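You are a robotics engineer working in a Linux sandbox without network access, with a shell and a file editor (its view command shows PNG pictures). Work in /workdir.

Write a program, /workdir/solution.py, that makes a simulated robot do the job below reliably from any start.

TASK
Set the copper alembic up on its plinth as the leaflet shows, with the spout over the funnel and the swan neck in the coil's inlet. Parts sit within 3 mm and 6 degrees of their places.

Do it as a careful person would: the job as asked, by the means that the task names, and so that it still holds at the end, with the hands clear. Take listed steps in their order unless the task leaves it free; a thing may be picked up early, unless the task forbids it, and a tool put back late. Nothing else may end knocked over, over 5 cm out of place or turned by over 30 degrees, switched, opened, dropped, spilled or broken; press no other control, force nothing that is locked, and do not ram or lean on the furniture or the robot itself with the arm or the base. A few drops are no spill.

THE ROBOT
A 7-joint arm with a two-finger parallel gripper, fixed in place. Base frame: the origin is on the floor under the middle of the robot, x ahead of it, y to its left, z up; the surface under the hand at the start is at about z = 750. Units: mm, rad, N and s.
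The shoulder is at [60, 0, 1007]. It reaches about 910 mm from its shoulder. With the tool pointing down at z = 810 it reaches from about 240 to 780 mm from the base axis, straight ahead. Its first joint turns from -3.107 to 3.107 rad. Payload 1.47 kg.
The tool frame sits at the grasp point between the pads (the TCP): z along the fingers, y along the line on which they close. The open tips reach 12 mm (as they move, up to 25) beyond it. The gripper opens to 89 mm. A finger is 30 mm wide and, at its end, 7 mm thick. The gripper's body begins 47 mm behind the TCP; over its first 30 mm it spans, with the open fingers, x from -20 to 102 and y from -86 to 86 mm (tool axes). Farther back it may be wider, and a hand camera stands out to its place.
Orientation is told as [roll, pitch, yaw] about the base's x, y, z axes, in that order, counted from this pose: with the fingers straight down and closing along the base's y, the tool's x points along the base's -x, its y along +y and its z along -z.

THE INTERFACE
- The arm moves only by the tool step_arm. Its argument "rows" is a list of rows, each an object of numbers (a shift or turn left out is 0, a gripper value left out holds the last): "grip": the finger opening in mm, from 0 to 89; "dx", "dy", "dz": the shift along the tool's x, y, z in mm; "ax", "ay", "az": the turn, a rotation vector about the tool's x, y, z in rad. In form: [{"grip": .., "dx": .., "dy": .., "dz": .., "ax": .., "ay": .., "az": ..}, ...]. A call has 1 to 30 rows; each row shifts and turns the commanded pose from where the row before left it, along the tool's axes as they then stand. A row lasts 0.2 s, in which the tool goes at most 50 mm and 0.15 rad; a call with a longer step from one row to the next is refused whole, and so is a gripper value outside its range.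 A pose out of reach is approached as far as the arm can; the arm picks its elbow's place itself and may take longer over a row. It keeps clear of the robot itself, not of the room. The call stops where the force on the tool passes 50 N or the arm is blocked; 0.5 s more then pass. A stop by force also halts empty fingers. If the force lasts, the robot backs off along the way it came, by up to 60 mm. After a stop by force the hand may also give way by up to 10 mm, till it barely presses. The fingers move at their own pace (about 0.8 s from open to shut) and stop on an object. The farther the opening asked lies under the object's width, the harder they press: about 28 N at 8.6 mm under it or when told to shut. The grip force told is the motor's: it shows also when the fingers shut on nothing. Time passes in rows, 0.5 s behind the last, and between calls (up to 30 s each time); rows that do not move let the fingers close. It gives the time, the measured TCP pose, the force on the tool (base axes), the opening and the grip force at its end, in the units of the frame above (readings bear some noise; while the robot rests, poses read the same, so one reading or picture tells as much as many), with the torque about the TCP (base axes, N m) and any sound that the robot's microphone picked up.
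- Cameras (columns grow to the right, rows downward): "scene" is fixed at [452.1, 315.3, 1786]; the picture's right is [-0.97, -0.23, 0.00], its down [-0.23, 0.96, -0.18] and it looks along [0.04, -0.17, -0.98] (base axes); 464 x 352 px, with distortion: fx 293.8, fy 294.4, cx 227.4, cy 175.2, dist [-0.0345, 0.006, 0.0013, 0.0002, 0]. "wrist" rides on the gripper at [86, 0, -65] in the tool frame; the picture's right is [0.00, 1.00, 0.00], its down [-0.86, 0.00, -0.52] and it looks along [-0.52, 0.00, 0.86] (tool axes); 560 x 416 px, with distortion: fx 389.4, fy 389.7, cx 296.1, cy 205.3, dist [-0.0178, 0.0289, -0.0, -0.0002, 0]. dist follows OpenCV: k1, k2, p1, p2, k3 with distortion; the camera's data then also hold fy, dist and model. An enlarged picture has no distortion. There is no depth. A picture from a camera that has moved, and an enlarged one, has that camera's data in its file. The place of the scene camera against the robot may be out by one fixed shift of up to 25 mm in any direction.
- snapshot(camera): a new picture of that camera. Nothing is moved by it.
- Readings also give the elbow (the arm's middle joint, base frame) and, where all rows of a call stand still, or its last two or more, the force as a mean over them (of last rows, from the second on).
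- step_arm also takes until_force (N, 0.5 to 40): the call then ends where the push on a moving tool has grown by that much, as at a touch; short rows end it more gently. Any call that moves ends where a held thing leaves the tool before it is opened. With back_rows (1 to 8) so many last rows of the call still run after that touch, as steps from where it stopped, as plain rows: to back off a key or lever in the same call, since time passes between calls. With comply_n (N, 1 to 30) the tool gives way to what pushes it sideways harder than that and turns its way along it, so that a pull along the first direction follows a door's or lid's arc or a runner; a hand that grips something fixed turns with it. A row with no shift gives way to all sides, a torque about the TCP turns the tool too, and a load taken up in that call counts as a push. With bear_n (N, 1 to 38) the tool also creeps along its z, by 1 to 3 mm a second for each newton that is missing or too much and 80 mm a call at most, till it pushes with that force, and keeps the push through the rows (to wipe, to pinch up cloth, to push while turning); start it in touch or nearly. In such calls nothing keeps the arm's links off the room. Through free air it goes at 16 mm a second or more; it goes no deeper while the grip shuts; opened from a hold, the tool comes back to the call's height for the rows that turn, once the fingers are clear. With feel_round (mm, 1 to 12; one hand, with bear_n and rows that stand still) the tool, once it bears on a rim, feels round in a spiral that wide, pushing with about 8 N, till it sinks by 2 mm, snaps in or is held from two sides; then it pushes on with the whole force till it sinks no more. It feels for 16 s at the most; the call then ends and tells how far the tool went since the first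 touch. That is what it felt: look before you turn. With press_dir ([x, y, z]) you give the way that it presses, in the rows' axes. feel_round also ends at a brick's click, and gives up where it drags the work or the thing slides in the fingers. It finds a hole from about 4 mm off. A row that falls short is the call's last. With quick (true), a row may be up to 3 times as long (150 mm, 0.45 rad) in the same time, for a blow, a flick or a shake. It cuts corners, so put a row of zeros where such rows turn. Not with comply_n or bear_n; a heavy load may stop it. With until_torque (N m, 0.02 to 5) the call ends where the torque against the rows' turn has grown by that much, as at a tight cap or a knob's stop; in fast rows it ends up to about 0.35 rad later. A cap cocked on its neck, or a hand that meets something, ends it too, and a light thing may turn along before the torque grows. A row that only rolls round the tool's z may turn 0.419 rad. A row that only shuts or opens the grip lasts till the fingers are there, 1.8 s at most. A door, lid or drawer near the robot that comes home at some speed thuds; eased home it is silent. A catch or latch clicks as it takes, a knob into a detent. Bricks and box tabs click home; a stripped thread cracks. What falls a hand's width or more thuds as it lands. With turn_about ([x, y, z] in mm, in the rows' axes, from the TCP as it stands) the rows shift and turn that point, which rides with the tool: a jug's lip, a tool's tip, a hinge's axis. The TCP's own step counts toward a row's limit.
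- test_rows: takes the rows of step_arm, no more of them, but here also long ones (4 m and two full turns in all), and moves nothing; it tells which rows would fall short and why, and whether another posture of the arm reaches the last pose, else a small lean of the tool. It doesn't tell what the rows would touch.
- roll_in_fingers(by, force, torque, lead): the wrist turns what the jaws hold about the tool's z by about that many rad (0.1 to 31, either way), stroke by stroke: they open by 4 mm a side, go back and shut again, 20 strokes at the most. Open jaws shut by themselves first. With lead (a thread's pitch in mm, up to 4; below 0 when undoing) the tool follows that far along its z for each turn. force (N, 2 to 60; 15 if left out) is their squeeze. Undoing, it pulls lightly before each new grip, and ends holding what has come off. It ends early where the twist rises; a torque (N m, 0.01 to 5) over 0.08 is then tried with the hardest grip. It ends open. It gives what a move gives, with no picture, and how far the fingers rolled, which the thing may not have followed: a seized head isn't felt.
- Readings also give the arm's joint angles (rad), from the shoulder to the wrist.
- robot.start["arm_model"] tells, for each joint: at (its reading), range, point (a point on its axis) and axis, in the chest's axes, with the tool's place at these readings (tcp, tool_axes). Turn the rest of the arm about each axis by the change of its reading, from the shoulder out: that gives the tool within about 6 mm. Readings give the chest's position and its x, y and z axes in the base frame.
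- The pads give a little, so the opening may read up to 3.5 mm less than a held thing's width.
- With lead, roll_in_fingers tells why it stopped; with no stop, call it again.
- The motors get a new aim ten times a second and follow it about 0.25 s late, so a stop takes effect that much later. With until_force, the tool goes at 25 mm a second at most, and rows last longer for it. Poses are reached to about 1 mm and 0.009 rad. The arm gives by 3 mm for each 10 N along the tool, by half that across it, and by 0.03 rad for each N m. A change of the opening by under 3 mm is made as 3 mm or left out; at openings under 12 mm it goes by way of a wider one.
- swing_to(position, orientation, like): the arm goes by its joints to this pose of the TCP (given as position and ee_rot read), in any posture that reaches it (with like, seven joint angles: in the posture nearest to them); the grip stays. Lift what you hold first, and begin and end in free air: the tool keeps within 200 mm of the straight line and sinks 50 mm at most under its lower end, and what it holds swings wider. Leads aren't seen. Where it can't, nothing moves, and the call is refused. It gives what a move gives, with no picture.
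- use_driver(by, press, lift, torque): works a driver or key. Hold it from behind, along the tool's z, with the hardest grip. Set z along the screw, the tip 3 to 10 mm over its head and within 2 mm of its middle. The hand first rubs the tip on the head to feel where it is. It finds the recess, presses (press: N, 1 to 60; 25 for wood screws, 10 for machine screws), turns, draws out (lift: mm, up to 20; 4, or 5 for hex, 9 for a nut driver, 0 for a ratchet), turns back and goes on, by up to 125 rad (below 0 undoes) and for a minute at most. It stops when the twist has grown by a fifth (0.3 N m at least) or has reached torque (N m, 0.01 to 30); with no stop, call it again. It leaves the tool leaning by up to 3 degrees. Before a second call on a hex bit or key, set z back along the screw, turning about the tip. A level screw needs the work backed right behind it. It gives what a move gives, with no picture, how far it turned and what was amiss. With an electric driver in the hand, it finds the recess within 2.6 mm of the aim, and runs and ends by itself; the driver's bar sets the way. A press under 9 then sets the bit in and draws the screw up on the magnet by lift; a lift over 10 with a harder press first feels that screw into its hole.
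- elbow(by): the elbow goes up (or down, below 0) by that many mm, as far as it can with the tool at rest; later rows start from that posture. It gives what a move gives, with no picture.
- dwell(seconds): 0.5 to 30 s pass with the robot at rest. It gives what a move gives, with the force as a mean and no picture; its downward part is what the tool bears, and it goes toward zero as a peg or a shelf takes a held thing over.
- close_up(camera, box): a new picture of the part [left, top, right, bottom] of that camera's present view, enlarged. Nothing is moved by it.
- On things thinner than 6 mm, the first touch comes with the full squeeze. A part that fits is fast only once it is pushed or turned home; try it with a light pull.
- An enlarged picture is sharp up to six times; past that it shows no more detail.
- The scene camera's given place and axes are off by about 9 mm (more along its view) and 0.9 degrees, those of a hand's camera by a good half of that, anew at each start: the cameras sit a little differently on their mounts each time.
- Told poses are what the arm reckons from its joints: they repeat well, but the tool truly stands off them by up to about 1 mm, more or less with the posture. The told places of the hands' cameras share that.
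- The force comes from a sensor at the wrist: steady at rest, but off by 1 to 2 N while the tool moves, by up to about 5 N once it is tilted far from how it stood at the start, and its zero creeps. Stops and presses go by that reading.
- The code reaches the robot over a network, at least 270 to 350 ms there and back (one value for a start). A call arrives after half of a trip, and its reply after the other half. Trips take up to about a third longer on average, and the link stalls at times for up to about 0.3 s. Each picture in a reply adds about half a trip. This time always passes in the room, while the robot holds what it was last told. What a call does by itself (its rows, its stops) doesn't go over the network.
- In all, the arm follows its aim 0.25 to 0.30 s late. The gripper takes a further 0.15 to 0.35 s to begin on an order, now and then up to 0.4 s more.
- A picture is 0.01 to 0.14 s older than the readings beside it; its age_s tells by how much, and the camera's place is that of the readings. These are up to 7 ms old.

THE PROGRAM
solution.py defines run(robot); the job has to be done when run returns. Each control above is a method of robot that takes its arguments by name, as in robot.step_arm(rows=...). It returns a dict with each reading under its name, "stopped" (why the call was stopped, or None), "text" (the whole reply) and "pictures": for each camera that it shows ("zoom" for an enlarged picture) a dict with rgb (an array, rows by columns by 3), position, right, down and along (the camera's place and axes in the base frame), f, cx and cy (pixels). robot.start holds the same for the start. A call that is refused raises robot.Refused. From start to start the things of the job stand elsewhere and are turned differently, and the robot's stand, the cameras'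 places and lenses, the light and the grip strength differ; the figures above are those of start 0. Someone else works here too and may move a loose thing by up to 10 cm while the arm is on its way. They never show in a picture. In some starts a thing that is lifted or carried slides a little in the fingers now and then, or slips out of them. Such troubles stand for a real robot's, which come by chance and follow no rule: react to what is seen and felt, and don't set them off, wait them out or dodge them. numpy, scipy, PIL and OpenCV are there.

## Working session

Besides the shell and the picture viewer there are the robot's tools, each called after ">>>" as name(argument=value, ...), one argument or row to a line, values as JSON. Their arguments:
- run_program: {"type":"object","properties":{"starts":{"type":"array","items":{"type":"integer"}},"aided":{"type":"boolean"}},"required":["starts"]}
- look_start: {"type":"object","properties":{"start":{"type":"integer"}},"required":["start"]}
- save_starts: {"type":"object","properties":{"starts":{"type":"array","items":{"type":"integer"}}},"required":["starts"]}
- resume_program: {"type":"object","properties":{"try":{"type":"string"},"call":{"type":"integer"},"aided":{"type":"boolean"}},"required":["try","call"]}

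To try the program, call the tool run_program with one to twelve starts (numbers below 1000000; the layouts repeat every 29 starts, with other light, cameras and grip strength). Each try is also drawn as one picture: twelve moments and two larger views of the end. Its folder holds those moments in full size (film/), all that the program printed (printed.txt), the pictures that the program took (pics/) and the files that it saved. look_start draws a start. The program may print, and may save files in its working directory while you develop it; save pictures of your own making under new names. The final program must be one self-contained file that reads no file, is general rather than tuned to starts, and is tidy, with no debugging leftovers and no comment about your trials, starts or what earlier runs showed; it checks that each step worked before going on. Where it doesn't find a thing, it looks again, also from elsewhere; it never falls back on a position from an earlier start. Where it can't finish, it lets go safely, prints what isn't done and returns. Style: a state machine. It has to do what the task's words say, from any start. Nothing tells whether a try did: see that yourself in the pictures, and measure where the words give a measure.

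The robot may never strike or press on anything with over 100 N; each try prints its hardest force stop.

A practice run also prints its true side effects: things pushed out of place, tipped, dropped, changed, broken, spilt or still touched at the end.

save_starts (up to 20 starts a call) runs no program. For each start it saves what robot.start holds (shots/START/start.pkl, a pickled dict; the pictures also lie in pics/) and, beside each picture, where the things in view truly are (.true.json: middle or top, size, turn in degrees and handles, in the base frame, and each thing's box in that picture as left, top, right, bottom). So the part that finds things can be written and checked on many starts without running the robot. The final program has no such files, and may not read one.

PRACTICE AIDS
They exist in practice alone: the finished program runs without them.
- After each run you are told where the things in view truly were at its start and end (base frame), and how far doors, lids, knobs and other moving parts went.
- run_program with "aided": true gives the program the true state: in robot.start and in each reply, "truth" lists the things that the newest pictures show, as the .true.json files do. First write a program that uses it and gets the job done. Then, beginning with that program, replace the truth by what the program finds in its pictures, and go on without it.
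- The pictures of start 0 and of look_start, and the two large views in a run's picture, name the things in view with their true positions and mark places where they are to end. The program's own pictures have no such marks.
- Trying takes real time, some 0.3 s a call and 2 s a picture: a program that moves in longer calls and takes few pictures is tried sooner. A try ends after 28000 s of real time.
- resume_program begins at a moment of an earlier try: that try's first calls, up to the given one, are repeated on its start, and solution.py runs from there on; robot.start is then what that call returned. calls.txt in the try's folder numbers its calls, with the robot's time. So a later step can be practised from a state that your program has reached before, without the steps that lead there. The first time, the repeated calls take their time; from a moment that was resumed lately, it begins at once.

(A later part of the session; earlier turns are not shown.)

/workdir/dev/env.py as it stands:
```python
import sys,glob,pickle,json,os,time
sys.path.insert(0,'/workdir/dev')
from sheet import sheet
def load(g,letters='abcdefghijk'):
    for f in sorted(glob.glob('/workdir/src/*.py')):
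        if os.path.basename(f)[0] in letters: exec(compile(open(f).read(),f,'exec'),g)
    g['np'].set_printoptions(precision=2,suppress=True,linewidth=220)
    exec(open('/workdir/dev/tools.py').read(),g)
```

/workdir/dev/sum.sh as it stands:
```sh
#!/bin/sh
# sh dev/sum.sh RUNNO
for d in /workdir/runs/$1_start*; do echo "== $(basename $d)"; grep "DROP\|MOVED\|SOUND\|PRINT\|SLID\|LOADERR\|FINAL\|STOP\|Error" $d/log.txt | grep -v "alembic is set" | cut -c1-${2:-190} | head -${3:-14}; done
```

>>> run_program(
  starts=[221,228,208,222,230,216,210,206],
  aided=true,
)

```text
start 221: the program ran to its end; ended at 866 s after 440 calls; force stops 0; side effects: none; picture: runs/022_start221/film.png
truly, at the start (base frame, mm): spirit burner middle [746.0, 300.0, 770.0], turned -142.0 degrees; stove ring middle [447.0, 345.0, 785.0], turned -59.0 degrees; copper boiler middle [584.0, 338.0, 792.0], turned -124.0 degrees; copper column middle [758.0, 157.0, 774.0], turned 15.0 degrees; petal sieve middle [430.0, -6.0, 786.0], turned -146.0 degrees; onion helmet middle [509.0, 196.0, 789.0], turned -144.0 degrees; cooler pedestal middle [502.0, -268.0, 802.0], turned -47.0 degrees; receiver phial middle [367.0, 149.0, 776.0], turned 48.0 degrees; phial funnel middle [375.0, 219.0, 760.0], turned 52.0 degrees; cooling bucket middle [473.0, -376.0, 790.0], turned -69.0 degrees; cooling coil middle [617.0, -278.0, 796.0], turned -135.0 degrees; swan neck pipe middle [679.0, -248.0, 801.0], turned -90.0 degrees; dial thermometer middle [597.0, -359.0, 765.0], turned 144.0 degrees; alembic kit board middle [556.0, 0.0, 783.0], turned -90.0 degrees; walnut plinth middle [603.0, 0.0, 769.0], turned -90.0 degrees
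truly, at the end (base frame, mm): copper boiler middle [603.0, 92.0, 853.0], turned -139.0 degrees; copper column middle [603.0, 91.0, 903.0], turned 15.0 degrees; onion helmet middle [603.0, 90.0, 949.0], turned -40.0 degrees; cooler pedestal middle [604.0, -49.0, 816.0], turned -17.0 degrees; receiver phial middle [604.0, -107.0, 799.0], turned -42.0 degrees; phial funnel middle [603.0, -107.0, 830.0], turned 24.0 degrees; cooling bucket middle [604.0, -67.0, 885.0], turned -90.0 degrees; cooling coil middle [604.0, -50.0, 899.0], turned -89.0 degrees; swan neck pipe middle [603.0, 22.0, 965.0], turned -90.0 degrees; dial thermometer middle [604.0, 90.0, 1012.0], turned -90.0 degrees; walnut plinth middle [604.0, 0.0, 769.0], turned -90.0 degrees; alembic kit board middle [556.0, 0.0, 783.0], turned -90.0 degrees
grasp: things have changed round the stove ring
The alembic is set up.

start 228: the program ran to its end; ended at 986 s after 544 calls; force stops 0; side effects: none; picture: runs/022_start228/film.png
truly, at the start (base frame, mm): spirit burner middle [415.0, -64.0, 770.0], turned 135.0 degrees; stove ring middle [557.0, 340.0, 781.0], turned 174.0 degrees; copper boiler middle [730.0, 244.0, 792.0], turned -58.0 degrees; copper column middle [552.0, -172.0, 783.0], turned -169.0 degrees; petal sieve middle [597.0, 193.0, 786.0], turned 32.0 degrees; onion helmet middle [493.0, 198.0, 789.0], turned 135.0 degrees; cooler pedestal middle [635.0, -446.0, 793.0], turned -98.0 degrees; receiver phial middle [669.0, -254.0, 785.0], turned -117.0 degrees; phial funnel middle [427.0, -255.0, 760.0], turned 137.0 degrees; cooling bucket middle [532.0, -419.0, 790.0], turned -121.0 degrees; cooling coil middle [418.0, -338.0, 792.0], turned -12.0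 degrees; swan neck pipe middle [729.0, -298.0, 801.0], turned -90.0 degrees; dial thermometer middle [597.0, -292.0, 765.0], turned 72.0 degrees; alembic kit board middle [606.0, -50.0, 783.0], turned -90.0 degrees; walnut plinth middle [654.0, -50.0, 769.0], turned -90.0 degrees
truly, at the end (base frame, mm): copper boiler middle [653.0, 41.0, 853.0], turned -74.0 degrees; copper column middle [653.0, 40.0, 903.0], turned -154.0 degrees; onion helmet middle [654.0, 40.0, 949.0], turned -135.0 degrees; cooler pedestal middle [653.0, -100.0, 816.0], turned -23.0 degrees; receiver phial middle [653.0, -157.0, 799.0], turned -87.0 degrees; phial funnel middle [653.0, -157.0, 830.0], turned -53.0 degrees; cooling bucket middle [653.0, -117.0, 885.0], turned -90.0 degrees; cooling coil middle [653.0, -100.0, 899.0], turned -90.0 degrees; swan neck pipe middle [653.0, -28.0, 965.0], turned -91.0 degrees; dial thermometer middle [654.0, 40.0, 1012.0], turned -90.0 degrees; walnut plinth middle [654.0, -50.0, 769.0], turned -90.0 degrees; alembic kit board middle [606.0, -50.0, 783.0], turned -90.0 degrees
insert: the thermometer does not go home
The alembic is set up.

start 208: the program ran to its end; ended at 730 s after 376 calls; force stops 0; side effects: none; picture: runs/022_start208/film.png
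truly, at the start (base frame, mm): spirit burner middle [461.0, 221.0, 779.0], turned 51.0 degrees; stove ring middle [429.0, 351.0, 785.0], turned 51.0 degrees; copper boiler middle [588.0, 351.0, 792.0], turned -161.0 degrees; copper column middle [717.0, 109.0, 774.0], turned 158.0 degrees; petal sieve middle [345.0, 352.0, 786.0], turned -5.0 degrees; onion helmet middle [549.0, 203.0, 789.0], turned -32.0 degrees; cooler pedestal middle [391.0, -185.0, 802.0], turned -157.0 degrees; receiver phial middle [316.0, -211.0, 776.0], turned 97.0 degrees; phial funnel middle [407.0, 41.0, 776.0], turned 176.0 degrees; cooling bucket middle [436.0, -388.0, 783.0], turned 140.0 degrees; cooling coil middle [572.0, -298.0, 796.0], turned -23.0 degrees; swan neck pipe middle [629.0, -248.0, 801.0], turned -90.0 degrees; dial thermometer middle [377.0, -62.0, 765.0], turned 14.0 degrees; alembic kit board middle [506.0, 0.0, 783.0], turned -90.0 degrees; walnut plinth middle [553.0, 0.0, 769.0], turned -90.0 degrees; alembic leaflet middle [806.0, -186.0, 883.0], turned -87.0 degrees
truly, at the end (base frame, mm): petal sieve middle [539.0, 226.0, 786.0], turned -130.0 degrees; onion helmet middle [615.0, 301.0, 789.0], turned -47.0 degrees; cooler pedestal middle [391.0, -185.0, 802.0], turned -157.0 degrees; receiver phial middle [316.0, -211.0, 776.0], turned 97.0 degrees; cooling bucket middle [436.0, -388.0, 783.0], turned 140.0 degrees; cooling coil middle [572.0, -298.0, 796.0], turned -23.0 degrees; swan neck pipe middle [629.0, -248.0, 801.0], turned -90.0 degrees; walnut plinth middle [554.0, 0.0, 769.0], turned -90.0 degrees; alembic kit board middle [506.0, 0.0, 783.0], turned -90.0 degrees; alembic leaflet middle [806.0, -186.0, 883.0], turned -87.0 degrees
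carry: the arm stopped: stopped in row 6: the held thing left the tool; the commanded pose is now the measured one
The sieve is not where it was.
The sieve cannot be reached as it lies.
The sieve cannot be reached as it lies.
The sieve cannot be reached as it lies.
The sieve is not where it was.
The sieve is not where it was.
Not done: sieve, helmet, pedestal, phial, funnel, bucket, coil, swan neck, thermometer

start 222: the program ran to its end; ended at 746 s after 399 calls; force stops 0; side effects: none; picture: runs/022_start222/film.png
truly, at the start (base frame, mm): spirit burner middle [575.0, 416.0, 779.0], turned 126.0 degrees; stove ring middle [487.0, 405.0, 785.0], turned -118.0 degrees; copper boiler middle [698.0, 401.0, 792.0], turned -101.0 degrees; copper column middle [370.0, 367.0, 779.0], turned -102.0 degrees; petal sieve middle [522.0, 301.0, 786.0], turned 99.0 degrees; onion helmet middle [710.0, 252.0, 789.0], turned -155.0 degrees; cooler pedestal middle [588.0, -169.0, 802.0], turned -66.0 degrees; receiver phial middle [369.0, -49.0, 776.0], turned 75.0 degrees; phial funnel middle [613.0, -257.0, 776.0], turned 112.0 degrees; cooling bucket middle [472.0, -269.0, 790.0], turned -28.0 degrees; cooling coil middle [395.0, 114.0, 796.0], turned 40.0 degrees; swan neck pipe middle [679.0, -148.0, 801.0], turned -90.0 degrees; dial thermometer middle [381.0, -226.0, 772.0], turned 39.0 degrees; alembic kit board middle [556.0, 100.0, 783.0], turned -90.0 degrees; walnut plinth middle [603.0, 100.0, 769.0], turned -90.0 degrees
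truly, at the end (base frame, mm): stove ring middle [604.0, 190.0, 799.0], turned -150.0 degrees; copper boiler middle [604.0, 190.0, 853.0], turned -147.0 degrees; copper column middle [604.0, 190.0, 903.0], turned -148.0 degrees; onion helmet middle [604.0, 190.0, 949.0], turned -155.0 degrees; cooler pedestal middle [604.0, 50.0, 816.0], turned -52.0 degrees; receiver phial middle [603.0, -7.0, 799.0], turned 0.0 degrees; phial funnel middle [603.0, -7.0, 830.0], turned 67.0 degrees; cooling bucket middle [603.0, 33.0, 885.0], turned -90.0 degrees; cooling coil middle [603.0, 51.0, 899.0], turned -88.0 degrees; swan neck pipe middle [603.0, 123.0, 965.0], turned -90.0 degrees; dial thermometer middle [603.0, 191.0, 1012.0], turned -89.0 degrees; alembic kit board middle [556.0, 100.0, 783.0], turned -90.0 degrees; walnut plinth middle [603.0, 100.0, 769.0], turned -90.0 degrees
The alembic is set up.

start 230: the program ran to its end; ended at 1200 s after 583 calls; force stops 0; side effects: none; picture: runs/022_start230/film.png
truly, at the start (base frame, mm): spirit burner middle [235.0, 397.0, 779.0], turned -110.0 degrees; stove ring middle [35.0, 582.0, 782.0], turned 92.0 degrees; copper boiler middle [192.0, 519.0, 792.0], turned 46.0 degrees; copper column middle [403.0, 575.0, 779.0], turned -172.0 degrees; petal sieve middle [261.0, 672.0, 786.0], turned -164.0 degrees; onion helmet middle [110.0, 454.0, 789.0], turned 120.0 degrees; cooler pedestal middle [416.0, 199.0, 802.0], turned 119.0 degrees; receiver phial middle [559.0, 231.0, 785.0], turned 110.0 degrees; phial funnel middle [236.0, 266.0, 776.0], turned 19.0 degrees; cooling bucket middle [577.0, 18.0, 785.0], turned -78.0 degrees; cooling coil middle [387.0, 119.0, 796.0], turned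 -59.0 degrees; swan neck pipe middle [620.0, 269.0, 801.0], turned -45.0 degrees; dial thermometer middle [301.0, 268.0, 765.0], turned -19.0 degrees; alembic kit board middle [358.0, 358.0, 783.0], turned -45.0 degrees; walnut plinth middle [391.0, 391.0, 769.0], turned -45.0 degrees
truly, at the end (base frame, mm): stove ring middle [327.0, 454.0, 799.0], turned 136.0 degrees; copper boiler middle [327.0, 454.0, 853.0], turned 31.0 degrees; copper column middle [327.0, 454.0, 903.0], turned 54.0 degrees; onion helmet middle [327.0, 454.0, 949.0], turned -150.0 degrees; cooler pedestal middle [426.0, 356.0, 816.0], turned 134.0 degrees; receiver phial middle [468.0, 315.0, 799.0], turned -175.0 degrees; phial funnel middle [468.0, 315.0, 830.0], turned -56.0 degrees; cooling bucket middle [423.0, 339.0, 885.0], turned -101.0 degrees; cooling coil middle [426.0, 355.0, 899.0], turned -46.0 degrees; swan neck pipe middle [374.0, 406.0, 965.0], turned -45.0 degrees; dial thermometer middle [327.0, 455.0, 1012.0], turned -44.0 degrees; alembic kit board middle [358.0, 358.0, 783.0], turned -45.0 degrees; walnut plinth middle [391.0, 391.0, 769.0], turned -45.0 degrees
The stove ring is not where it was.
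The alembic is set up.

start 216: the program ran to its end; ended at 901 s after 452 calls; force stops 0; side effects: none; picture: runs/022_start216/film.png
truly, at the start (base frame, mm): spirit burner middle [442.0, 289.0, 779.0], turned 17.0 degrees; stove ring middle [413.0, 418.0, 785.0], turned -93.0 degrees; copper boiler middle [513.0, 435.0, 789.0], turned -18.0 degrees; copper column middle [558.0, 253.0, 783.0], turned 135.0 degrees; petal sieve middle [322.0, -123.0, 782.0], turned -103.0 degrees; onion helmet middle [616.0, 374.0, 789.0], turned 7.0 degrees; cooler pedestal middle [447.0, -115.0, 802.0], turned -124.0 degrees; receiver phial middle [369.0, 72.0, 785.0], turned -46.0 degrees; phial funnel middle [458.0, 165.0, 776.0], turned 60.0 degrees; cooling bucket middle [360.0, -19.0, 790.0], turned -80.0 degrees; cooling coil middle [322.0, -195.0, 793.0], turned 71.0 degrees; swan neck pipe middle [628.0, -198.0, 801.0], turned -90.0 degrees; dial thermometer middle [571.0, -141.0, 765.0], turned -155.0 degrees; alembic kit board middle [506.0, 50.0, 783.0], turned -90.0 degrees; walnut plinth middle [554.0, 50.0, 769.0], turned -90.0 degrees
truly, at the end (base frame, mm): stove ring middle [553.0, 140.0, 799.0], turned -30.0 degrees; copper boiler middle [553.0, 140.0, 853.0], turned -52.0 degrees; copper column middle [554.0, 140.0, 903.0], turned 121.0 degrees; onion helmet middle [554.0, 140.0, 949.0], turned 37.0 degrees; cooler pedestal middle [553.0, 0.0, 816.0], turned -105.0 degrees; receiver phial middle [553.0, -57.0, 799.0], turned -166.0 degrees; phial funnel middle [554.0, -58.0, 830.0], turned -105.0 degrees; cooling bucket middle [553.0, -17.0, 885.0], turned -89.0 degrees; cooling coil middle [554.0, 0.0, 899.0],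 turned -84.0 degrees; swan neck pipe middle [554.0, 72.0, 965.0], turned -90.0 degrees; dial thermometer middle [554.0, 140.0, 1012.0], turned -90.0 degrees; walnut plinth middle [554.0, 50.0, 769.0], turned -90.0 degrees; alembic kit board middle [506.0, 50.0, 783.0], turned -90.0 degrees
grasp: the arm stopped: stopped in row 6: the held thing left the tool; the commanded pose is now the measured one
The boiler is not where it was.
The alembic is set up.

start 210: the program ran to its end; ended at 898 s after 453 calls; force stops 0; side effects: none; picture: runs/022_start210/film.png
truly, at the start (base frame, mm): spirit burner middle [585.0, 35.0, 779.0], turned 96.0 degrees; stove ring middle [592.0, 323.0, 785.0], turned 16.0 degrees; copper boiler middle [767.0, 339.0, 792.0], turned -42.0 degrees; copper column middle [640.0, 409.0, 783.0], turned -156.0 degrees; petal sieve middle [470.0, 333.0, 782.0], turned 156.0 degrees; onion helmet middle [844.0, 220.0, 784.0], turned 28.0 degrees; cooler pedestal middle [722.0, -153.0, 802.0], turned -28.0 degrees; receiver phial middle [496.0, 18.0, 785.0], turned 167.0 degrees; phial funnel middle [469.0, -36.0, 767.0], turned -33.0 degrees; cooling bucket middle [566.0, -289.0, 790.0], turned -126.0 degrees; cooling coil middle [522.0, 170.0, 796.0], turned -134.0 degrees; swan neck pipe middle [778.0, -198.0, 801.0], turned -90.0 degrees; dial thermometer middle [561.0, -97.0, 765.0], turned 20.0 degrees; alembic kit board middle [656.0, 50.0, 783.0], turned -90.0 degrees; walnut plinth middle [703.0, 50.0, 769.0], turned -90.0 degrees
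truly, at the end (base frame, mm): stove ring middle [704.0, 140.0, 799.0], turned -30.0 degrees; copper boiler middle [703.0, 140.0, 853.0], turned -13.0 degrees; copper column middle [704.0, 140.0, 903.0], turned -172.0 degrees; onion helmet middle [704.0, 140.0, 949.0], turned -23.0 degrees; cooler pedestal middle [704.0, 0.0, 816.0], turned -13.0 degrees; receiver phial middle [703.0, -58.0, 799.0], turned 90.0 degrees; phial funnel middle [703.0, -58.0, 830.0], turned -98.0 degrees; cooling bucket middle [704.0, -17.0, 885.0], turned -90.0 degrees; cooling coil middle [703.0, 0.0, 899.0], turned -83.0 degrees; swan neck pipe middle [704.0, 72.0, 965.0], turned -90.0 degrees; dial thermometer middle [704.0, 141.0, 1012.0], turned -90.0 degrees; walnut plinth middle [704.0, 50.0, 769.0], turned -90.0 degrees; alembic kit board middle [656.0, 50.0, 783.0], turned -90.0 degrees
The alembic is set up.

start 206: the program ran to its end; ended at 1010 s after 551 calls; force stops 0; side effects: st gauge is still touched; picture: runs/022_start206/film.png
truly, at the start (base frame, mm): spirit burner middle [856.0, 120.0, 770.0], turned -178.0 degrees; stove ring middle [422.0, 379.0, 783.0], turned 161.0 degrees; copper boiler middle [580.0, 319.0, 792.0], turned 14.0 degrees; copper column middle [371.0, 37.0, 779.0], turned 40.0 degrees; petal sieve middle [597.0, 218.0, 786.0], turned -121.0 degrees; onion helmet middle [457.0, 145.0, 789.0], turned -115.0 degrees; cooler pedestal middle [612.0, -330.0, 802.0], turned -3.0 degrees; receiver phial middle [408.0, -63.0, 785.0], turned 7.0 degrees; phial funnel middle [370.0, 232.0, 767.0], turned -164.0 degrees; cooling bucket middle [503.0, -235.0, 790.0], turned 174.0 degrees; cooling coil middle [406.0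, -186.0, 796.0], turned -144.0 degrees; swan neck pipe middle [678.0, -248.0, 801.0], turned -90.0 degrees; dial thermometer middle [464.0, -370.0, 765.0], turned -173.0 degrees; alembic kit board middle [556.0, 0.0, 783.0], turned -90.0 degrees; walnut plinth middle [604.0, 0.0, 769.0], turned -90.0 degrees
truly, at the end (base frame, mm): copper boiler middle [603.0, 90.0, 853.0], turned -1.0 degrees; copper column middle [602.0, 89.0, 903.0], turned -5.0 degrees; onion helmet middle [603.0, 88.0, 949.0], turned 6.0 degrees; cooler pedestal middle [603.0, -51.0, 816.0], turned 28.0 degrees; receiver phial middle [603.0, -108.0, 799.0], turned -60.0 degrees; phial funnel middle [603.0, -108.0, 830.0], turned 91.0 degrees; cooling bucket middle [603.0, -68.0, 885.0], turned -90.0 degrees; cooling coil middle [603.0, -50.0, 899.0], turned -90.0 degrees; swan neck pipe middle [603.0, 19.0, 972.0], turned -90.0 degrees; dial thermometer middle [22.0, -102.0, 151.0], turned -178.0 degrees; alembic kit board middle [556.0, 0.0, 783.0], turned -90.0 degrees; walnut plinth middle [604.0, 0.0, 769.0], turned -90.0 degrees
carry: the arm stopped: stopped in row 14: the held thing left the tool; the commanded pose is now the measured one
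The thermometer is not where it was.
The thermometer is not where it was.
The thermometer is not where it was.
The thermometer is not where it was.
The thermometer is not where it was.
The thermometer is not where it was.
Not done: thermometer
```

```bash
cd /workdir && sh dev/sum.sh 022 200 22
```

```text
== 022_start206
 687.6 #350    SLID swan neck in tool frame [-1.93  0.35 -2.52] down=[-0.08 -0.25  0.97] gap 7.6 truth[ 603.   20. 1006.] t4
 687.6 #350    LOADERR swan neck e(tool)[ 3.07 -1.13  3.42] tilt mine 0.2 true 4
 691.4 #352    LOADERR swan neck e(tool)[ 2.64 -1.43  3.19] tilt mine 0.3 true 4
 704.5 #360    LOADERR swan neck e(tool)[ 3.4  -0.9   4.19] tilt mine 0.8 true 5
 788.1 #408    SOUND  [[1.0, 0.0, 0.0], [0.0, 1.0, 0.0], [0.0, 0.0, 1.0]] | heard: thud, thud | stopped in row 14: the held thing left the tool; the commanded pose is now the measured o
 796.9 #408    STOP time_s: 796.9
 796.9 #408    PRINT carry: the arm stopped: stopped in row 14: the held thing left the tool; the commanded pose is now the measured one
 796.9 #408    PRINT The thermometer is not where it was.
 796.9 #409    SOUND  [[1.0, 0.0, 0.0], [0.0, 1.0, 0.0], [0.0, 0.0, 1.0]] | heard: thud
 842.8 #439    PRINT The thermometer is not where it was.
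 883.2 #467    PRINT The thermometer is not where it was.
 925.2 #495    PRINT The thermometer is not where it was.
 966.1 #523    PRINT The thermometer is not where it was.
1008.8 #551    PRINT The thermometer is not where it was.
1008.8 #551    PRINT Not done: thermometer
1008.8 #551 FINAL burn 1.5 stov 1.4/0 boil 1.1 colu 2.2 siev 2.3 helm 2.4 pede 1.4 phia 1.0 funn 1.0 buck 2.3/0 coil 1.0/0 swan 6.7/0 t5 ther 1058.0/-88 t75
== 022_start208
 277.4 #144    SOUND  -0.0001, 0.0], [0.0001, 1.0, 0.0], [0.0, 0.0, 1.0]] | heard: thud | stopped in row 6: the held thing left the tool; the commanded pose is now the measured one
 280.8 #144    STOP time_s: 280.8
 280.8 #144    PRINT carry: the arm stopped: stopped in row 6: the held thing left the tool; the commanded pose is now the measured one
 280.8 #144    PRINT The sieve is not where it was.
 306.2 #159    PRINT The sieve cannot be reached as it lies.
 371.5 #194    PRINT The sieve cannot be reached as it lies.
 575.1 #299    PRINT The sieve cannot be reached as it lies.
 586.8 #303    PRINT The sieve is not where it was.
 607.6 #315    PRINT The sieve is not where it was.
 650.3 #335    LOADERR sieve e(tool)[-1.05 -0.95  1.77] tilt mine 107.8 true 107
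 728.9 #376    PRINT Not done: sieve, helmet, pedestal, phial, funnel, bucket, coil, swan neck, thermometer
 728.9 #376 FINAL burn 1.1 stov 1.0/0 boil 0.5 colu 0.0 siev 189.1 helm 272.3 pede 212.1 phia 260.3 funn 216.2 buck 357.9/-130 t4 coil 269.1/67 swan 325.9/0 ther 340.8/104 t90
== 022_start210
 413.0 #213    SLID helmet in tool frame [-1.44 -0.05 -2.28] down=[-0.77 -0.    0.64] gap 55.1 truth[704. 141. 998.] t0
 756.5 #380    SLID swan neck in tool frame [-0.4   2.25 -1.27] down=[ 0.09 -0.25  0.96] gap 8.1 truth[ 706.   73. 1004.] t2
 808.9 #407    LOADERR thermometer e(tool)[ 1.31  1.03 -1.8 ] tilt mine 0.2 true 2
 820.1 #414    LOADERR thermometer e(tool)[ 1.4   0.31 -1.87] tilt mine 0.2 true 2
 896.8 #453 FINAL burn 1.1 stov 0.1/0 boil 1.1 colu 0.0 siev 1.5 helm 1.0 pede 0.1 phia 1.0 funn 1.0 buck 1.1/0 coil 1.0/7 swan 1.6/0 ther 1.8/0
== 022_start216
 247.3 #120    STOP time_s: 247.3
 247.3 #120    PRINT grasp: the arm stopped: stopped in row 6: the held thing left the tool; the commanded pose is now the measured one
 247.3 #120    PRINT The boiler is not where it was.
 258.2 #126    MOVED boiler [513. 435. 789.] y-18.0 t18 -> [509. 445. 788.] y-21.0 t12 (last seen 239) tcp[418.9 295.8 989.9]
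 347.7 #174    SLID column in tool frame [0.86 0.14 1.92] down=[ 0.17 -0.    0.98] gap 47.1 truth[554. 140. 935.] t0
 473.6 #240    LOADERR helmet e(tool)[ 0.61 -1.08  0.74] tilt mine 0.4 true 8
 739.6 #374    SLID coil in tool frame [-1.99 -1.27  0.98] down=[0.5  0.   0.87] gap 14.7 truth[556.  -2. 978.] t1
 900.0 #451 FINAL burn 1.1 stov 1.0/0 boil 1.1 colu 0.0 siev 0.5 helm 1.0 pede 1.0 phia 1.4 funn 0.0 buck 1.5/1 coil 0.0/6 swan 1.6/0 ther 1.5/0
== 022_start221
 146.8 #62    MOVED stove ring [447. 345. 785.] y-59.0 t0 -> [441. 292. 785.] y-62.0 t0 (last seen 139) tcp[447.2 345.1 859.2]
 146.8 #62    PRINT grasp: things have changed round the stove ring
 719.8 #361    SLID swan neck in tool frame [-1.24 -0.3  -2.  ] down=[-0.07 -0.25  0.97] gap 7.6 truth[ 602.   21. 1005.] t4
 719.8 #361    LOADERR swan neck e(tool)[1.63 0.18 2.45] tilt mine 1.0 true 4
 723.5 #363    LOADERR swan neck e(tool)[ 1.36 -0.24  2.61] tilt mine 0.4 true 2
 735.5 #370    LOADERR swan neck e(tool)[ 0.87 -0.25  3.04] tilt mine 0.4 true 2
 865.6 #440 FINAL burn 1.1 stov 2.2/0 boil 2.3 colu 1.4 siev 2.3 helm 1.4 pede 1.0 phia 1.0 funn 1.4 buck 1.1/0 coil 0.0/1 swan 1.8/0 ther 1.5/0
== 022_start222
 745.5 #399 FINAL burn 0.5 stov 1.0/0 boil 1.1 colu 1.0 siev 1.5 helm 1.4 pede 1.0 phia 1.0 funn 1.0 buck 1.1/0 coil 1.0/2 swan 1.5/0 ther 1.8/1
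== 022_start228
 162.8 #74    LOADERR stove ring e(tool)[ 0.54 -0.98  1.94] tilt mine 0.4 true 0
 440.5 #224    LOADERR phial e(tool)[ 0.06 -0.7   2.09] tilt mine 0.3 true 0
 702.7 #356    LOADERR thermometer e(tool)[-0.49 -0.83  2.49] tilt mine 0.3 true 1
 705.6 #358    LOADERR thermometer e(tool)[-0.66 -0.63  2.37] tilt mine 0.2 true 1
 713.8 #363    LOADERR thermometer e(tool)[-1.06 -1.07  2.03] tilt mine 0.1 true 1
 716.2 #365    LOADERR thermometer e(tool)[-0.5  -0.47  2.24] tilt mine 0.1 true 1
 720.3 #368    LOADERR thermometer e(tool)[-0.17 -0.49  2.17] tilt mine 0.1 true 1
 722.5 #370    LOADERR thermometer e(tool)[-0.97 -0.25  2.07] tilt mine 0.1 true 1
 847.6 #468    PRINT insert: the thermometer does not go home
 907.4 #503    LOADERR thermometer e(tool)[-0.59 -0.82  2.05] tilt mine 0.2 true 1
 985.4 #544 FINAL burn 1.1 stov 0.1/0 boil 1.5 colu 1.0 siev 0.5 helm 1.0 pede 1.0 phia 1.4 funn 1.4 buck 1.5/0 coil 1.0/0 swan 1.8/-1 ther 1.5/0
== 022_start230
 569.7 #293    LOADERR bucket e(tool)[14.36  2.85 -3.51] tilt mine 14.2 true 14
 574.5 #295    LOADERR bucket e(tool)[13.86  2.65 -3.94] tilt mine 0.3 true 0
 577.7 #297    LOADERR bucket e(tool)[14.35  2.57 -3.51] tilt mine 0.3 true 0
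 586.8 #303    LOADERR bucket e(tool)[13.9   2.31 -3.48] tilt mine 0.2 true 0
 806.3 #402    SLID thermometer in tool frame [-2.01 -0.09 -1.14] down=[-0.89 -0.    0.46] gap 28.1 truth[572. 148. 820.] t1
 913.2 #455    PRINT The stove ring is not where it was.
1199.2 #583 FINAL burn 0.9 stov 0.7/1 boil 0.9 colu 0.7 siev 0.9 helm 1.2 pede 0.5 phia 0.7 funn 0.7 buck 15.6/-56 coil 0.7/-1 swan 2.0/0 ther 1.6/1
```

```bash
cd /workdir && grep -n "bucket\|found" runs/022_start230/log.txt | cut -c1-230 | head -40; cat dev/show.py
```

```text
5:  60.1 #35    found [9, 10, 11, 12, 13, 14, 15, 16] [('burner', 0.72, ''), ('stove ring', 0.53, ''), ('boiler', 0.72, ''), ('column', 0.7, ''), ('sieve', 0.74, ''), ('helmet', 0.7, ''), ('pedestal', 0.81, ''), ('phial', 0.6, '')
269: 544.0 #280 INSPECT bucket
270: 554.9 #285    fit127 <genexpr>       bucket      v[89, 90] sup 0.69 n 1165 d[ 0.39 -0.89  0.07] r[-0.31  0.67 -3.85]
273: 554.9 #285 GRASP bucket
274: 560.7 #288    fit128 grasp           bucket      v[91] sup 0.70 n  610 d[ 0.43  0.01 -0.04] r[-0.19  0.15  0.13]
278: 569.7 #293    fit129 look_at_load    bucket      v[92] sup 0.71 n  545 d[0.35 0.98 0.33] r[-0.12  0.02  0.21]
279: 569.7 #293    LOADERR bucket e(tool)[14.36  2.85 -3.51] tilt mine 14.2 true 14
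280: 569.7 #293 CARRY bucket
281: 574.5 #294 INSERT bucket
282: 574.5 #295    fit130 look_at_load    bucket      v[93] sup 0.76 n  526 d[ 0.11  0.02 -0.13] r[ 0.01  0.   -0.08]
283: 574.5 #295    LOADERR bucket e(tool)[13.86  2.65 -3.94] tilt mine 0.3 true 0
286: 577.7 #297    fit133 look_at_load    bucket      v[94] sup 0.73 n  526 d[ 0.01 -0.   -0.02] r[-0.01  0.   -0.01]
287: 577.7 #297    LOADERR bucket e(tool)[14.35  2.57 -3.51] tilt mine 0.3 true 0
291: 586.8 #303    fit136 look_at_load    bucket      v[95] sup 0.73 n  526 d[ 0.01  0.01 -0.  ] r[ 0.02 -0.01 -0.  ]
292: 586.8 #303    LOADERR bucket e(tool)[13.9   2.31 -3.48] tilt mine 0.2 true 0
293: 586.8 #303 RELEASE bucket
295: 591.4 #305 CHECK bucket
297: 591.4 #306    fit138 check           bucket      v[96] sup 0.75 n  610 d[ 0.04 -0.28  0.08] r[0.11 0.18 0.08]
302: 607.7 #313    found [97, 98, 99] [('coil', 0.67, array([386.39, 118.26, 786.09]), 'truth[387. 119. 796.] y-59.0 t0 err[-0.13 -0.49  0.12] myyaw-177 mytilt0')]
318: 639.3 #323    fit148 apparent_target bucket      v[102] sup 0.62 n  479 d[ 0.06 -0.06  0.04] r[-0.    0.02 -0.02]
321: 642.5 #325    fit151 apparent_target bucket      v[102, 103] sup 0.59 n  916 d[0.03 0.01 0.06] r[ 0.01 -0.    0.01]
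472: 890.5 #445    fit224 review          bucket      v[139, 140] sup 0.54 n 1138 d[ 0.19 -1.07 -0.06] r[-0.14  0.04 -0.49]
498: 913.2 #455    fit242 review          bucket      v[144, 145] sup 0.53 n 1137 d[ 0.57 -0.55 -0.14] r[-0.19 -0.21  0.99]
540: 951.0 #473    fit274 review          bucket      v[152, 153] sup 0.54 n 1140 d[ 0.43 -0.67  0.02] r[-0.18 -0.02  1.34]
565: 973.5 #483    fit292 review          bucket      v[157, 158] sup 0.54 n 1139 d[ 0.55 -0.62 -0.12] r[-0.08 -0.08  1.22]
590: 996.0 #493    fit310 review          bucket      v[162, 163] sup 0.54 n 1139 d[ 0.42 -0.62 -0.03] r[-0.14 -0.09  1.11]
615:1018.6 #503    fit328 review          bucket      v[167, 168] sup 0.54 n 1135 d[ 0.59 -0.43 -0.13] r[-0.16 -0.17  1.23]
640:1041.2 #513    fit346 review          bucket      v[172, 173] sup 0.54 n 1140 d[ 0.59 -0.76 -0.07] r[-0.15 -0.15  1.11]
665:1063.5 #523    fit364 review          bucket      v[177, 178] sup 0.53 n 1134 d[ 0.63 -0.56 -0.15] r[-0.13 -0.21  1.13]
690:1086.0 #533    fit382 review          bucket      v[182, 183] sup 0.54 n 1139 d[ 0.67 -0.57 -0.06] r[-0.2  -0.14  1.08]
715:1108.7 #543    fit400 review          bucket      v[187, 188] sup 0.55 n 1134 d[ 0.37 -0.55 -0.05] r[-0.08 -0.03  1.32]
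740:1131.2 #553    fit418 review          bucket      v[192, 193] sup 0.54 n 1138 d[ 0.7  -0.4  -0.21] r[-0.16 -0.21  1.29]
765:1153.7 #563    fit436 review          bucket      v[197, 198] sup 0.54 n 1138 d[ 0.67 -0.58 -0.27] r[-0.2  -0.13  1.1 ]
790:1176.0 #573    fit454 review          bucket      v[202, 203] sup 0.54 n 1133 d[ 0.61 -0.48 -0.17] r[-0.14 -0.18  1.35]
815:1199.2 #583    fit472 review          bucket      v[207, 208] sup 0.55 n 1134 d[ 0.53 -0.48 -0.06] r[-0.15 -0.15  1.38]
"""python dev/show.py RUNDIR cols scale item...   item: fN (fit N on its last view), fN:k, vN (plain view)"""
import sys; sys.path.insert(0,'/workdir/dev')
from env import *; load(globals(),'abcdefghi')
SH={n:p.shape for n,p in PARTS.items()};SH.update(plinth=PLINTH,holders=HOLDERS,leaflet=LEAFLET)
def loadrun(d):
    return pickle.load(open(glob.glob(f'/workdir/runs/{d}*/out.pkl')[0] if not os.path.exists(f'/workdir/runs/{d}/out.pkl') else f'/workdir/runs/{d}/out.pkl','rb'))
def getview(O,n,p=None,screens=()):
    j,f,c,told=O['views'][n]
    v=mkview(cv2.imdecode(j,1),f,c,told,O['mount'])
    if p is not None: v.pose=p;v.screens=[(SH[s] if isinstance(s,str) else hand(round(s)),q) for s,q in screens]
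    return v
def fitviews(O,k): return [getview(O,*x) for x in O['fits'][k]['views']]
def overlay(v,shape,place,others=(),im=None,col=(0,255,0)):
    im=np.ascontiguousarray(v.rgb.copy() if im is None else im)
    rows=visible_edges(v,shape,place,1.5,others)
    for u,w in zip(v.project(apply(place,rows[:,:3])),rows[:,6]):
        cv2.circle(im,(int(round(u[0]*8)),int(round(u[1]*8))),7,col if w>.6 else (0,160,255),-1,cv2.LINE_AA,3)
    return im
if __name__=='__main__':
    O=loadrun(sys.argv[1]);ims=[];lab=[]
    for it in sys.argv[4:]:
        if it[0]=='v': ims.append(getview(O,int(it[1:])).rgb)
        else:
            k,_,j=it[1:].partition(':');F=O['fits'][int(k)];v=fitviews(O,int(k))[int(j or -1)]
            im=None
            for n,pl in (zip(F['name'],F['place']) if isinstance(F['name'],list) else [(F['name'],F['place'])]):
                im=overlay(v,SH[n],pl,[(SH[s],p) for s,p in F['others'] if s in SH and s!=n],im)
            ims.append(im)
        lab.append(it)
    sheet(ims,int(sys.argv[2]),'view/a.png',float(sys.argv[3]),lab)
```

```bash
cd /workdir && cat src/d_fitting.py
```

```text
# -------------------------------------------------------------- edge fitting


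class View:
    """A picture without distortion and the pose of its camera."""

    def __init__(self, picture, mount=np.eye(4)):
        self.f, self.centre = picture["f"], np.array([picture["cx"], picture["cy"]])
        self.rgb = picture["rgb"]
        if "dist" in picture:
            told = np.array([[self.f, 0, self.centre[0]], [0, picture["fy"], self.centre[1]], [0, 0, 1]])
            ideal = told.copy()
            ideal[1, 1] = self.f
            maps = cv2.initUndistortRectifyMap(told, np.array(picture["dist"], float), None, ideal,
                                               self.rgb.shape[1::-1], cv2.CV_32FC1)
            self.rgb = cv2.remap(self.rgb, *maps, cv2.INTER_CUBIC, borderMode=cv2.BORDER_REPLICATE)
        axes = Rotation.from_matrix(np.c_[picture["right"], picture["down"], picture["along"]])
        self.told = pose(picture["position"], axes.as_matrix())
        self.pose = self.told @ mount
        self.size = np.array(self.rgb.shape[1::-1])
        self.screens = []

    @cached_property
    def tones(self):
        return cv2.GaussianBlur(np.sqrt(self.rgb.astype(np.float32) + 12), (0, 0), 0.8)

    def pixels(self, local):
        return self.centre + self.f * local[..., :2] / np.maximum(local[..., 2:], 1e-3)

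    def project(self, points):
        return self.pixels(apply(inverse(self.pose), points))

    def covers(self, pixels, border=2):
        return ((pixels > border) & (pixels < self.size - 1 - border)).all(-1)

    def rays(self, pixels):
        flat = (np.asarray(pixels, float) - self.centre) / self.f
        return np.concatenate([flat, np.ones_like(flat[..., :1])], -1) @ self.pose[:3, :3].T

    def screened(self, points, others=()):
        """Which points the hand or the given (shape, pose) pairs hide."""
        hidden = np.zeros(len(points), bool)
        for shape, place in [*((s, self.pose @ p) for s, p in self.screens), *others]:
            back, live = inverse(place), ~hidden
            hidden[live] = shape.hides(apply(back, points[live]), apply(back, self.pose[:3, 3]))
        return hidden


def sample(image, pixels):
    pixels = pixels.astype(np.float32)
    return cv2.remap(image, pixels[..., 0], pixels[..., 1], cv2.INTER_LINEAR,
                     borderMode=cv2.BORDER_REPLICATE)


def visible_edges(view, shape, place, spacing, others=()):
    rows = shape.edges(apply(inverse(place), view.pose[:3, 3]), spacing)
    rows = rows[view.covers(view.project(apply(place, rows[:, :3])), 4)]
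    return rows[~view.screened(apply(place, rows[:, :3]), others)]


def edginess(view, shape, place, slides):
    """How much of a shape's outline lies on edges of a picture, for each of some small slides."""
    rows, middle = visible_edges(view, shape, place, 2.5), apply(place, shape.middle)
    if not len(rows):
        return 0.0
    points = view.project(apply(place, rows[:, :3]))
    across = unit(view.project(apply(place, rows[:, :3] + 0.1 * rows[:, 3:6])) - points)[:, ::-1] * (1, -1)
    points = points + (view.project(middle + slides) - view.project(middle))[:, None]
    step = ((sample(view.tones, points + across) - sample(view.tones, points - across)) ** 2).sum(-1) / 4
    return step / (step + Match.FAINT ** 2) @ rows[:, 6] / rows[:, 6].sum()


class Match:
    """The picture's edges that lie within reach of a shape's edges."""

    PEAKS, FAINT = 5, 0.22

    def __init__(self, view, rows, relative, reach):
        self.view, self.points, self.weights = view, rows[:, :3], rows[:, 6]
        local = apply(relative, self.points)
        self.origin = view.pixels(local)
        self.scale = view.f / np.median(local[:, 2])
        along = view.pixels(local + 0.1 * rows[:, 3:6] @ relative[:3, :3].T) - self.origin
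        self.weights = self.weights * np.minimum(1, np.linalg.norm(along, axis=1) / (0.07 * self.scale))
        along = unit(along)
        self.across = along[:, ::-1] * (1, -1)
        span = int(np.ceil(reach * self.scale)) + 3
        steps = np.arange(-span, span + 1)
        line = self.origin[:, None] + steps[:, None] * self.across[:, None]
        strips = [sample(view.tones, line + k * along[:, None]) for k in (-1.5, 0, 1.5)]
        tones = sum(strips) / 3
        slope = np.linalg.norm(tones[:, 2:] - tones[:, :-2], axis=-1) / 2
        lengthwise = np.linalg.norm(strips[2] - strips[0], axis=-1)[:, 2:-2] / 3
        left, mid, right = slope[:, :-2], slope[:, 1:-1], slope[:, 2:]
        offsets = steps[2:-2] + 0.5 * (left - right) / np.minimum(left + right - 2 * mid, -1e-6)
        strength = np.maximum(mid - 1.5 * lengthwise, 0) ** 2
        strength = strength / (strength + self.FAINT ** 2)
        strength *= (mid > left) & (mid >= right) & view.covers(line[:, 2:-2])
        best = np.argsort(-strength * np.exp(-0.5 * (steps[2:-2] / span) ** 2), axis=1)[:, :self.PEAKS]
        self.strength = np.take_along_axis(strength, best, 1)
        self.offsets = np.where(self.strength > 0, np.take_along_axis(offsets, best, 1), 0)

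    def travel(self, relative):
        """How far each point has gone across its edge, in pixels."""
        return ((self.view.pixels(apply(relative, self.points)) - self.origin) * self.across).sum(1)

    def pull(self, relative, blur):
        """Each point's wanted move in mm, its weight and its support."""
        miss = (self.offsets - self.travel(relative)[:, None]) / self.scale
        width = max(blur, 0.7 / self.scale)
        votes = self.strength * np.exp(-0.5 * (miss / width) ** 2)
        total = votes.sum(1)
        return ((votes * miss).sum(1) / (total + 1e-9), self.weights * total / (total + 0.3) / width ** 2,
                votes.max(1))


@dataclass
class Fit:
    values: np.ndarray
    support: float
    count: float
    spread: np.ndarray


def fit_edges(pairs, poses_of, leeway, blurs, spacing, others=()):
    """Find the values at which shapes best lie on the edges of pictures.

    pairs lists (view, shape); poses_of(values) gives a (camera pose, shape
    pose) for each. leeway is each value's prior spread about zero, and blurs
    are the ever finer distances in mm over which edges attract.
    """
    leeway = np.asarray(leeway, float)
    values, normal = np.zeros(len(leeway)), np.diag(leeway ** -2.0)

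    def relatives(v):
        return [inverse(camera) @ place for camera, place in poses_of(v)]

    for blur in blurs:
        matches = {}
        for k, ((view, shape), (camera, place)) in enumerate(zip(pairs, poses_of(values))):
            rows = visible_edges(view, shape, view.pose @ inverse(camera) @ place, spacing,
                                 [other for other in others if other[0] is not shape])
            if len(rows) > 5:
                matches[k] = Match(view, rows, inverse(camera) @ place, 3 * blur)
        if not matches:
            return Fit(values, 0.0, 0.0, leeway)
        now = relatives(values)
        moved = [relatives(values + 1e-4 * e) for e in np.eye(len(values))]
        slopes = {k: np.array([m.travel(r[k]) - m.travel(now[k]) for r in moved]).T / (1e-4 * m.scale)
                  for k, m in matches.items()}
        for _ in range(6):
            normal, force = np.diag(leeway ** -2.0), -values / leeway ** 2
            for k, match in matches.items():
                miss, weight, _ = match.pull(now[k], blur)
                weighted = slopes[k].T * weight * spacing / 8
                normal += weighted @ slopes[k]
                force += weighted @ miss
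            values = values + 1.4 * np.linalg.solve(normal, force)
            now = relatives(values)
    count = sum(m.weights.sum() for m in matches.values())
    support = sum(m.weights @ m.pull(now[k], blurs[-1])[2] for k, m in matches.items())
    return Fit(values, support / count, count * spacing, np.sqrt(np.diag(np.linalg.inv(normal))))


def fit_pose(views, shape, guess, leeway, blurs, spacing=1.5, others=(), about=None):
    """Refine a pose; leeway holds three shifts and three turns in outer axes, about the middle or a point."""
    about = apply(guess, shape.middle) if about is None else about

    def poses_of(values):
        place = nudge(values, about) @ guess
        return [(view.pose, place) for view in views]

    fit = fit_edges([(view, shape) for view in views], poses_of, leeway, blurs, spacing, others)
    return nudge(fit.values, about) @ guess, fit


def fit_group(views, things, about, others):
    """The small shift and level turn about a point that brings (shape, pose) pairs onto the pictures' edges."""
    def motion(values):
        return nudge([*values[:3], 0, 0, values[3]], about)

    def poses_of(values):
        moved = motion(values)
        return [(view.pose, moved @ place) for view in views for _, place in things]

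    fit = fit_edges([(view, shape) for view in views for shape, _ in things], poses_of, (1, 1, 0.6, 0.002),
                    (1.5, 0.8, 0.4), 2.0, others)
    return motion(fit.values), fit


def fit_spoke(view, place):
    """Turn the coil about its axis till its spoke lies on a bright streak of a picture."""
    places = place @ spins(360)
    red = sample(view.tones, view.project([apply(turned, SPOKE) for turned in places]))[..., 0].mean(1)
    streak = 2 * red - np.roll(red, 25) - np.roll(red, -25)
    return places[sum(np.roll(streak, k) for k in range(-5, 6)).argmax()]


def facing(dial, eye):
    """The cosine of the angle between a dial's axis and the way to an eye."""
    return dial[:3, 2] @ unit(eye - dial[:3, 3])


def tick_contrast(view, dial):
    """How strongly the dial's sixteenths of a turn are marked on the side that a picture shows."""
    angles, depth = np.linspace(-2.3, 2.3, 120), 6.2 * np.sign(facing(dial, view.pose[:3, 3]))
    rings = [np.c_[r * np.sin(angles), r * np.cos(angles), 0 * angles + depth] for r in (9.5, 10.5, 11.5)]
    tones = sample(view.tones, view.project(apply(dial, rings))).mean(-1)
    ripple = (tones / tones.mean() - 1) * np.hanning(len(angles))
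    return np.abs(ripple @ np.exp(16j * angles)).max() / len(angles)
```

```bash
cd /workdir && python dev/show.py 022_start230 3 0.9 f127:0 f127:1 f128 f129 f138 f224:1 && sed -n 296,312p runs/022_start230/log.txt | cut -c1-200; sed -n 455,500p runs/022_start230/log.txt | cut -c1-200
```

```text
 591.4 #306    fit137 group 10 v[96] sup 0.50 n 3268 d[ 0.23 -0.12  0.19] r0.02 sd[0.06 0.05 0.1 ]
 591.4 #306    fit138 check           bucket      v[96] sup 0.75 n  610 d[ 0.04 -0.28  0.08] r[0.11 0.18 0.08]
 591.4 #306    placed off[ 0.07 -0.43  0.13] misfit[0.33 0.13 0.34] truth[424. 339. 885.] y-101.0 t0 err[13.71  5.25  1.23] myyaw-44 mytilt0
 591.4 #306 INSPECT coil
 601.5 #311    fit139 <genexpr>       coil        v[97, 98] sup 0.51 n 2029 d[0.39 0.22 0.33] r[-0.11  0.3  -3.19]
 607.7 #313    fit140 locate          coil        v[97, 98, 99] sup 0.52 n 3184 d[ 0.01 -0.03  0.07] r[-0.12 -0.13 -0.11]
 607.7 #313    found [97, 98, 99] [('coil', 0.67, array([386.39, 118.26, 786.09]), 'truth[387. 119. 796.] y-59.0 t0 err[-0.13 -0.49  0.12] myyaw-177 mytilt0')]
 607.7 #313    fit141 <genexpr>       coil        v[97, 98, 99] sup 0.48 n 3178 d[-0.02 -0.06  0.18] r[-0.07  0.02  2.21]
 607.7 #313    fit142 locate          coil        v[97, 98, 99] sup 0.52 n 3191 d[ 0.02 -0.1   0.17] r[ 0.04 -0.02 -0.08]
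 607.7 #313    fit143 check_others    thermometer v[98] sup 0.57 n  203 d[ 0.39 -0.57 -0.22] r[-2.    0.35  0.45]
 607.7 #313    plan cost 3.9 w16 lean 10>10 src[386.76 118.29 759.49] tilt 0 dst[426.52 355.71 863.1 ] tcp[ 0.   -7.54 87.61]
 607.7 #313    seen truth[387. 119. 796.] y-59.0 t0 err[-0.18 -0.61  0.49] myyaw-59 mytilt0
 607.7 #313 GRASP coil
 626.3 #316    fit144 grasp           coil        v[100] sup 0.61 n 1049 d[0.26 0.21 0.49] r[-0.1   0.35  0.05]
 628.4 #317    feel touched=False left[ 0.13 -0.32  0.15] df[-0.3  0.2  0.6] 
 630.9 #318    feel touched=False left[ 0.01 -0.8  -0.26] df[-0.3 -0.2 -0.3] 
 632.4 #319    grip 0 gap 16.1 force 26.3 f[-0.1  0.1  0. ] dz -0.2 q[ 0.35 -0.1   0.02  2.51 -0.04  0.92 -0.16]
 877.8 #437    fit212 look_at_load    thermometer v[137] sup 0.68 n  108 d[ 0.01  0.06 -0.03] r[-0.01  0.   -0.01]
 877.8 #437 RELEASE thermometer
 880.1 #438    grip 40.0 gap 39.5 force 0.0 f[-0.1 -0.4  0. ] dz 0.0 q[ 0.72  0.35  0.39  1.38 -0.09  1.59  0.32]
 882.6 #439 CHECK thermometer
 882.6 #440    fit213 group 13 v[138] sup 0.53 n 2901 d[ 0.   -0.11 -0.15] r0.00 sd[0.07 0.11 0.15]
 882.6 #440    fit214 check           thermometer v[138] sup 0.75 n  162 d[ 0.03 -0.    0.03] r[ 0.01 -0.01  0.25]
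 882.6 #440    placed off[-0.15 -1.15  0.03] misfit[1.14 0.03 0.31] truth[ 327.  455. 1012.] y-44.0 t0 err[-0.81 -1.12  1.64] myyaw-45 mytilt0
 882.6 #440 REVIEW thermometer
 890.5 #445    fit215 review          burner      v[139, 140] sup 0.00 n    0 d[0. 0. 0.] r[0. 0. 0.]
 890.5 #445    fit216 review          stove ring  v[139, 140] sup 0.31 n  194 d[ 0.32 -1.09 -0.04] r[-0.17 -0.01  0.02]
 890.5 #445    fit217 review          boiler      v[139, 140] sup 0.60 n  578 d[ 0.03 -0.65 -0.24] r[-0.74  0.15 -0.  ]
 890.5 #445    fit218 review          column      v[139, 140] sup 0.45 n  488 d[ 0.37 -0.16  0.15] r[ 0.53 -0.1  -0.01]
 890.5 #445    fit219 review          sieve       v[139, 140] sup 0.00 n    0 d[0. 0. 0.] r[0. 0. 0.]
 890.5 #445    fit220 review          helmet      v[139, 140] sup 0.65 n  390 d[-0.28 -0.68 -0.38] r[-0.24 -0.18  0.  ]
 890.5 #445    fit221 review          pedestal    v[139, 140] sup 0.57 n  380 d[ 0.35 -0.58  0.25] r[-0.15  0.06  0.  ]
 890.5 #445    fit222 review          phial       v[139, 140] sup 0.52 n  400 d[ 1.03 -0.6   0.26] r[ 0.1  -0.11  0.  ]
 890.5 #445    fit223 review          funnel      v[139, 140] sup 0.53 n  336 d[ 0.67 -0.61  0.23] r[-0.02  0.09  0.  ]
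 890.5 #445    fit224 review          bucket      v[139, 140] sup 0.54 n 1138 d[ 0.19 -1.07 -0.06] r[-0.14  0.04 -0.49]
 890.5 #445    fit225 review          coil        v[139, 140] sup 0.43 n 1038 d[-0.41 -0.36 -0.08] r[-0.31 -0.47 -0.44]
 890.5 #445    fit226 review          swan neck   v[139, 140] sup 0.74 n  798 d[-0.28 -0.58 -0.31] r[ 0.11 -0.18 -0.01]
 890.5 #445    fit227 review          thermometer v[139, 140] sup 0.67 n  299 d[-0.14 -0.41 -0.32] r[ 0.14 -0.14  0.03]
 890.5 #445    fit228 faced           thermometer v[139, 140] sup 0.64 n  298 d[ 0.18  0.15 -0.21] r[ 0.81 -1.06 -0.06]
 890.5 #445    fit229 faced           thermometer v[139, 140] sup 0.59 n  214 d[ 0.48  0.22 -0.22] r[ 0.27 -0.98  0.61]
 890.5 #445    ticks v140 2.9 cos 0.74
 890.5 #445    ticks v140 2.7 cos -0.75
 890.5 #445 INSPECT thermometer
 899.7 #449    fit230 <genexpr>       thermometer v[141, 142] sup 0.69 n  311 d[-0.71  0.15  0.18] r[-0.88  0.56 -0.25]
 905.5 #451    fit231 faced           thermometer v[141, 142, 143] sup 0.67 n  470 d[-0.05  0.08  0.12] r[-0.09 -0.17 -0.07]
 905.5 #451    fit232 faced           thermometer v[141, 142, 143] sup 0.63 n  503 d[ 0.11  0.2  -0.06] r[ 0.52 -0.13  0.11]
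 905.5 #451    ticks v143 12.5 cos -0.78
 905.5 #451    ticks v143 11.0 cos 0.78
 905.5 #451    seen truth[ 327.  455. 1012.] y-44.0 t0 err[-1.07 -0.96  1.21] myyaw-44 mytilt0
 905.5 #451 REVIEW thermometer
 913.2 #455    fit233 review          burner      v[144, 145] sup 0.00 n    0 d[0. 0. 0.] r[0. 0. 0.]
 913.2 #455    fit234 review          stove ring  v[144, 145] sup 0.24 n  188 d[ 0.16 -0.82 -0.03] r[-0.11 -0.04  0.01]
 913.2 #455    PRINT The stove ring is not where it was.
 913.2 #455    fit235 review          boiler      v[144, 145] sup 0.61 n  609 d[-0.02 -0.52 -0.4 ] r[-0.55  0.09  0.  ]
 913.2 #455    fit236 review          column      v[144, 145] sup 0.48 n  495 d[ 0.21 -0.09  0.06] r[ 0.71 -0.07 -0.01]
 913.2 #455    fit237 review          sieve       v[144, 145] sup 0.00 n    0 d[0. 0. 0.] r[0. 0. 0.]
 913.2 #455    fit238 review          helmet      v[144, 145] sup 0.65 n  388 d[-0.32 -0.5  -0.46] r[-0.13 -0.02  0.  ]
 913.2 #455    fit239 review          pedestal    v[144, 145] sup 0.57 n  384 d[ 0.36 -0.26  0.14] r[-0.28  0.15  0.01]
 913.2 #455    fit240 review          phial       v[144, 145] sup 0.53 n  399 d[ 0.93 -0.44  0.2 ] r[ 0.05 -0.08  0.  ]
 913.2 #455    fit241 review          funnel      v[144, 145] sup 0.54 n  334 d[ 0.66 -0.38  0.17] r[-0.03  0.14  0.  ]
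 913.2 #455    fit242 review          bucket      v[144, 145] sup 0.53 n 1137 d[ 0.57 -0.55 -0.14] r[-0.19 -0.21  0.99]
 913.2 #455    fit243 review          coil        v[144, 145] sup 0.45 n 1034 d[-0.8   0.05 -0.16] r[ 0.03 -0.12 -0.4 ]
 913.2 #455    fit244 review          swan neck   v[144, 145] sup 0.75 n  793 d[-0.38 -0.31 -0.45] r[ 0.21 -0.27 -0.03]
```

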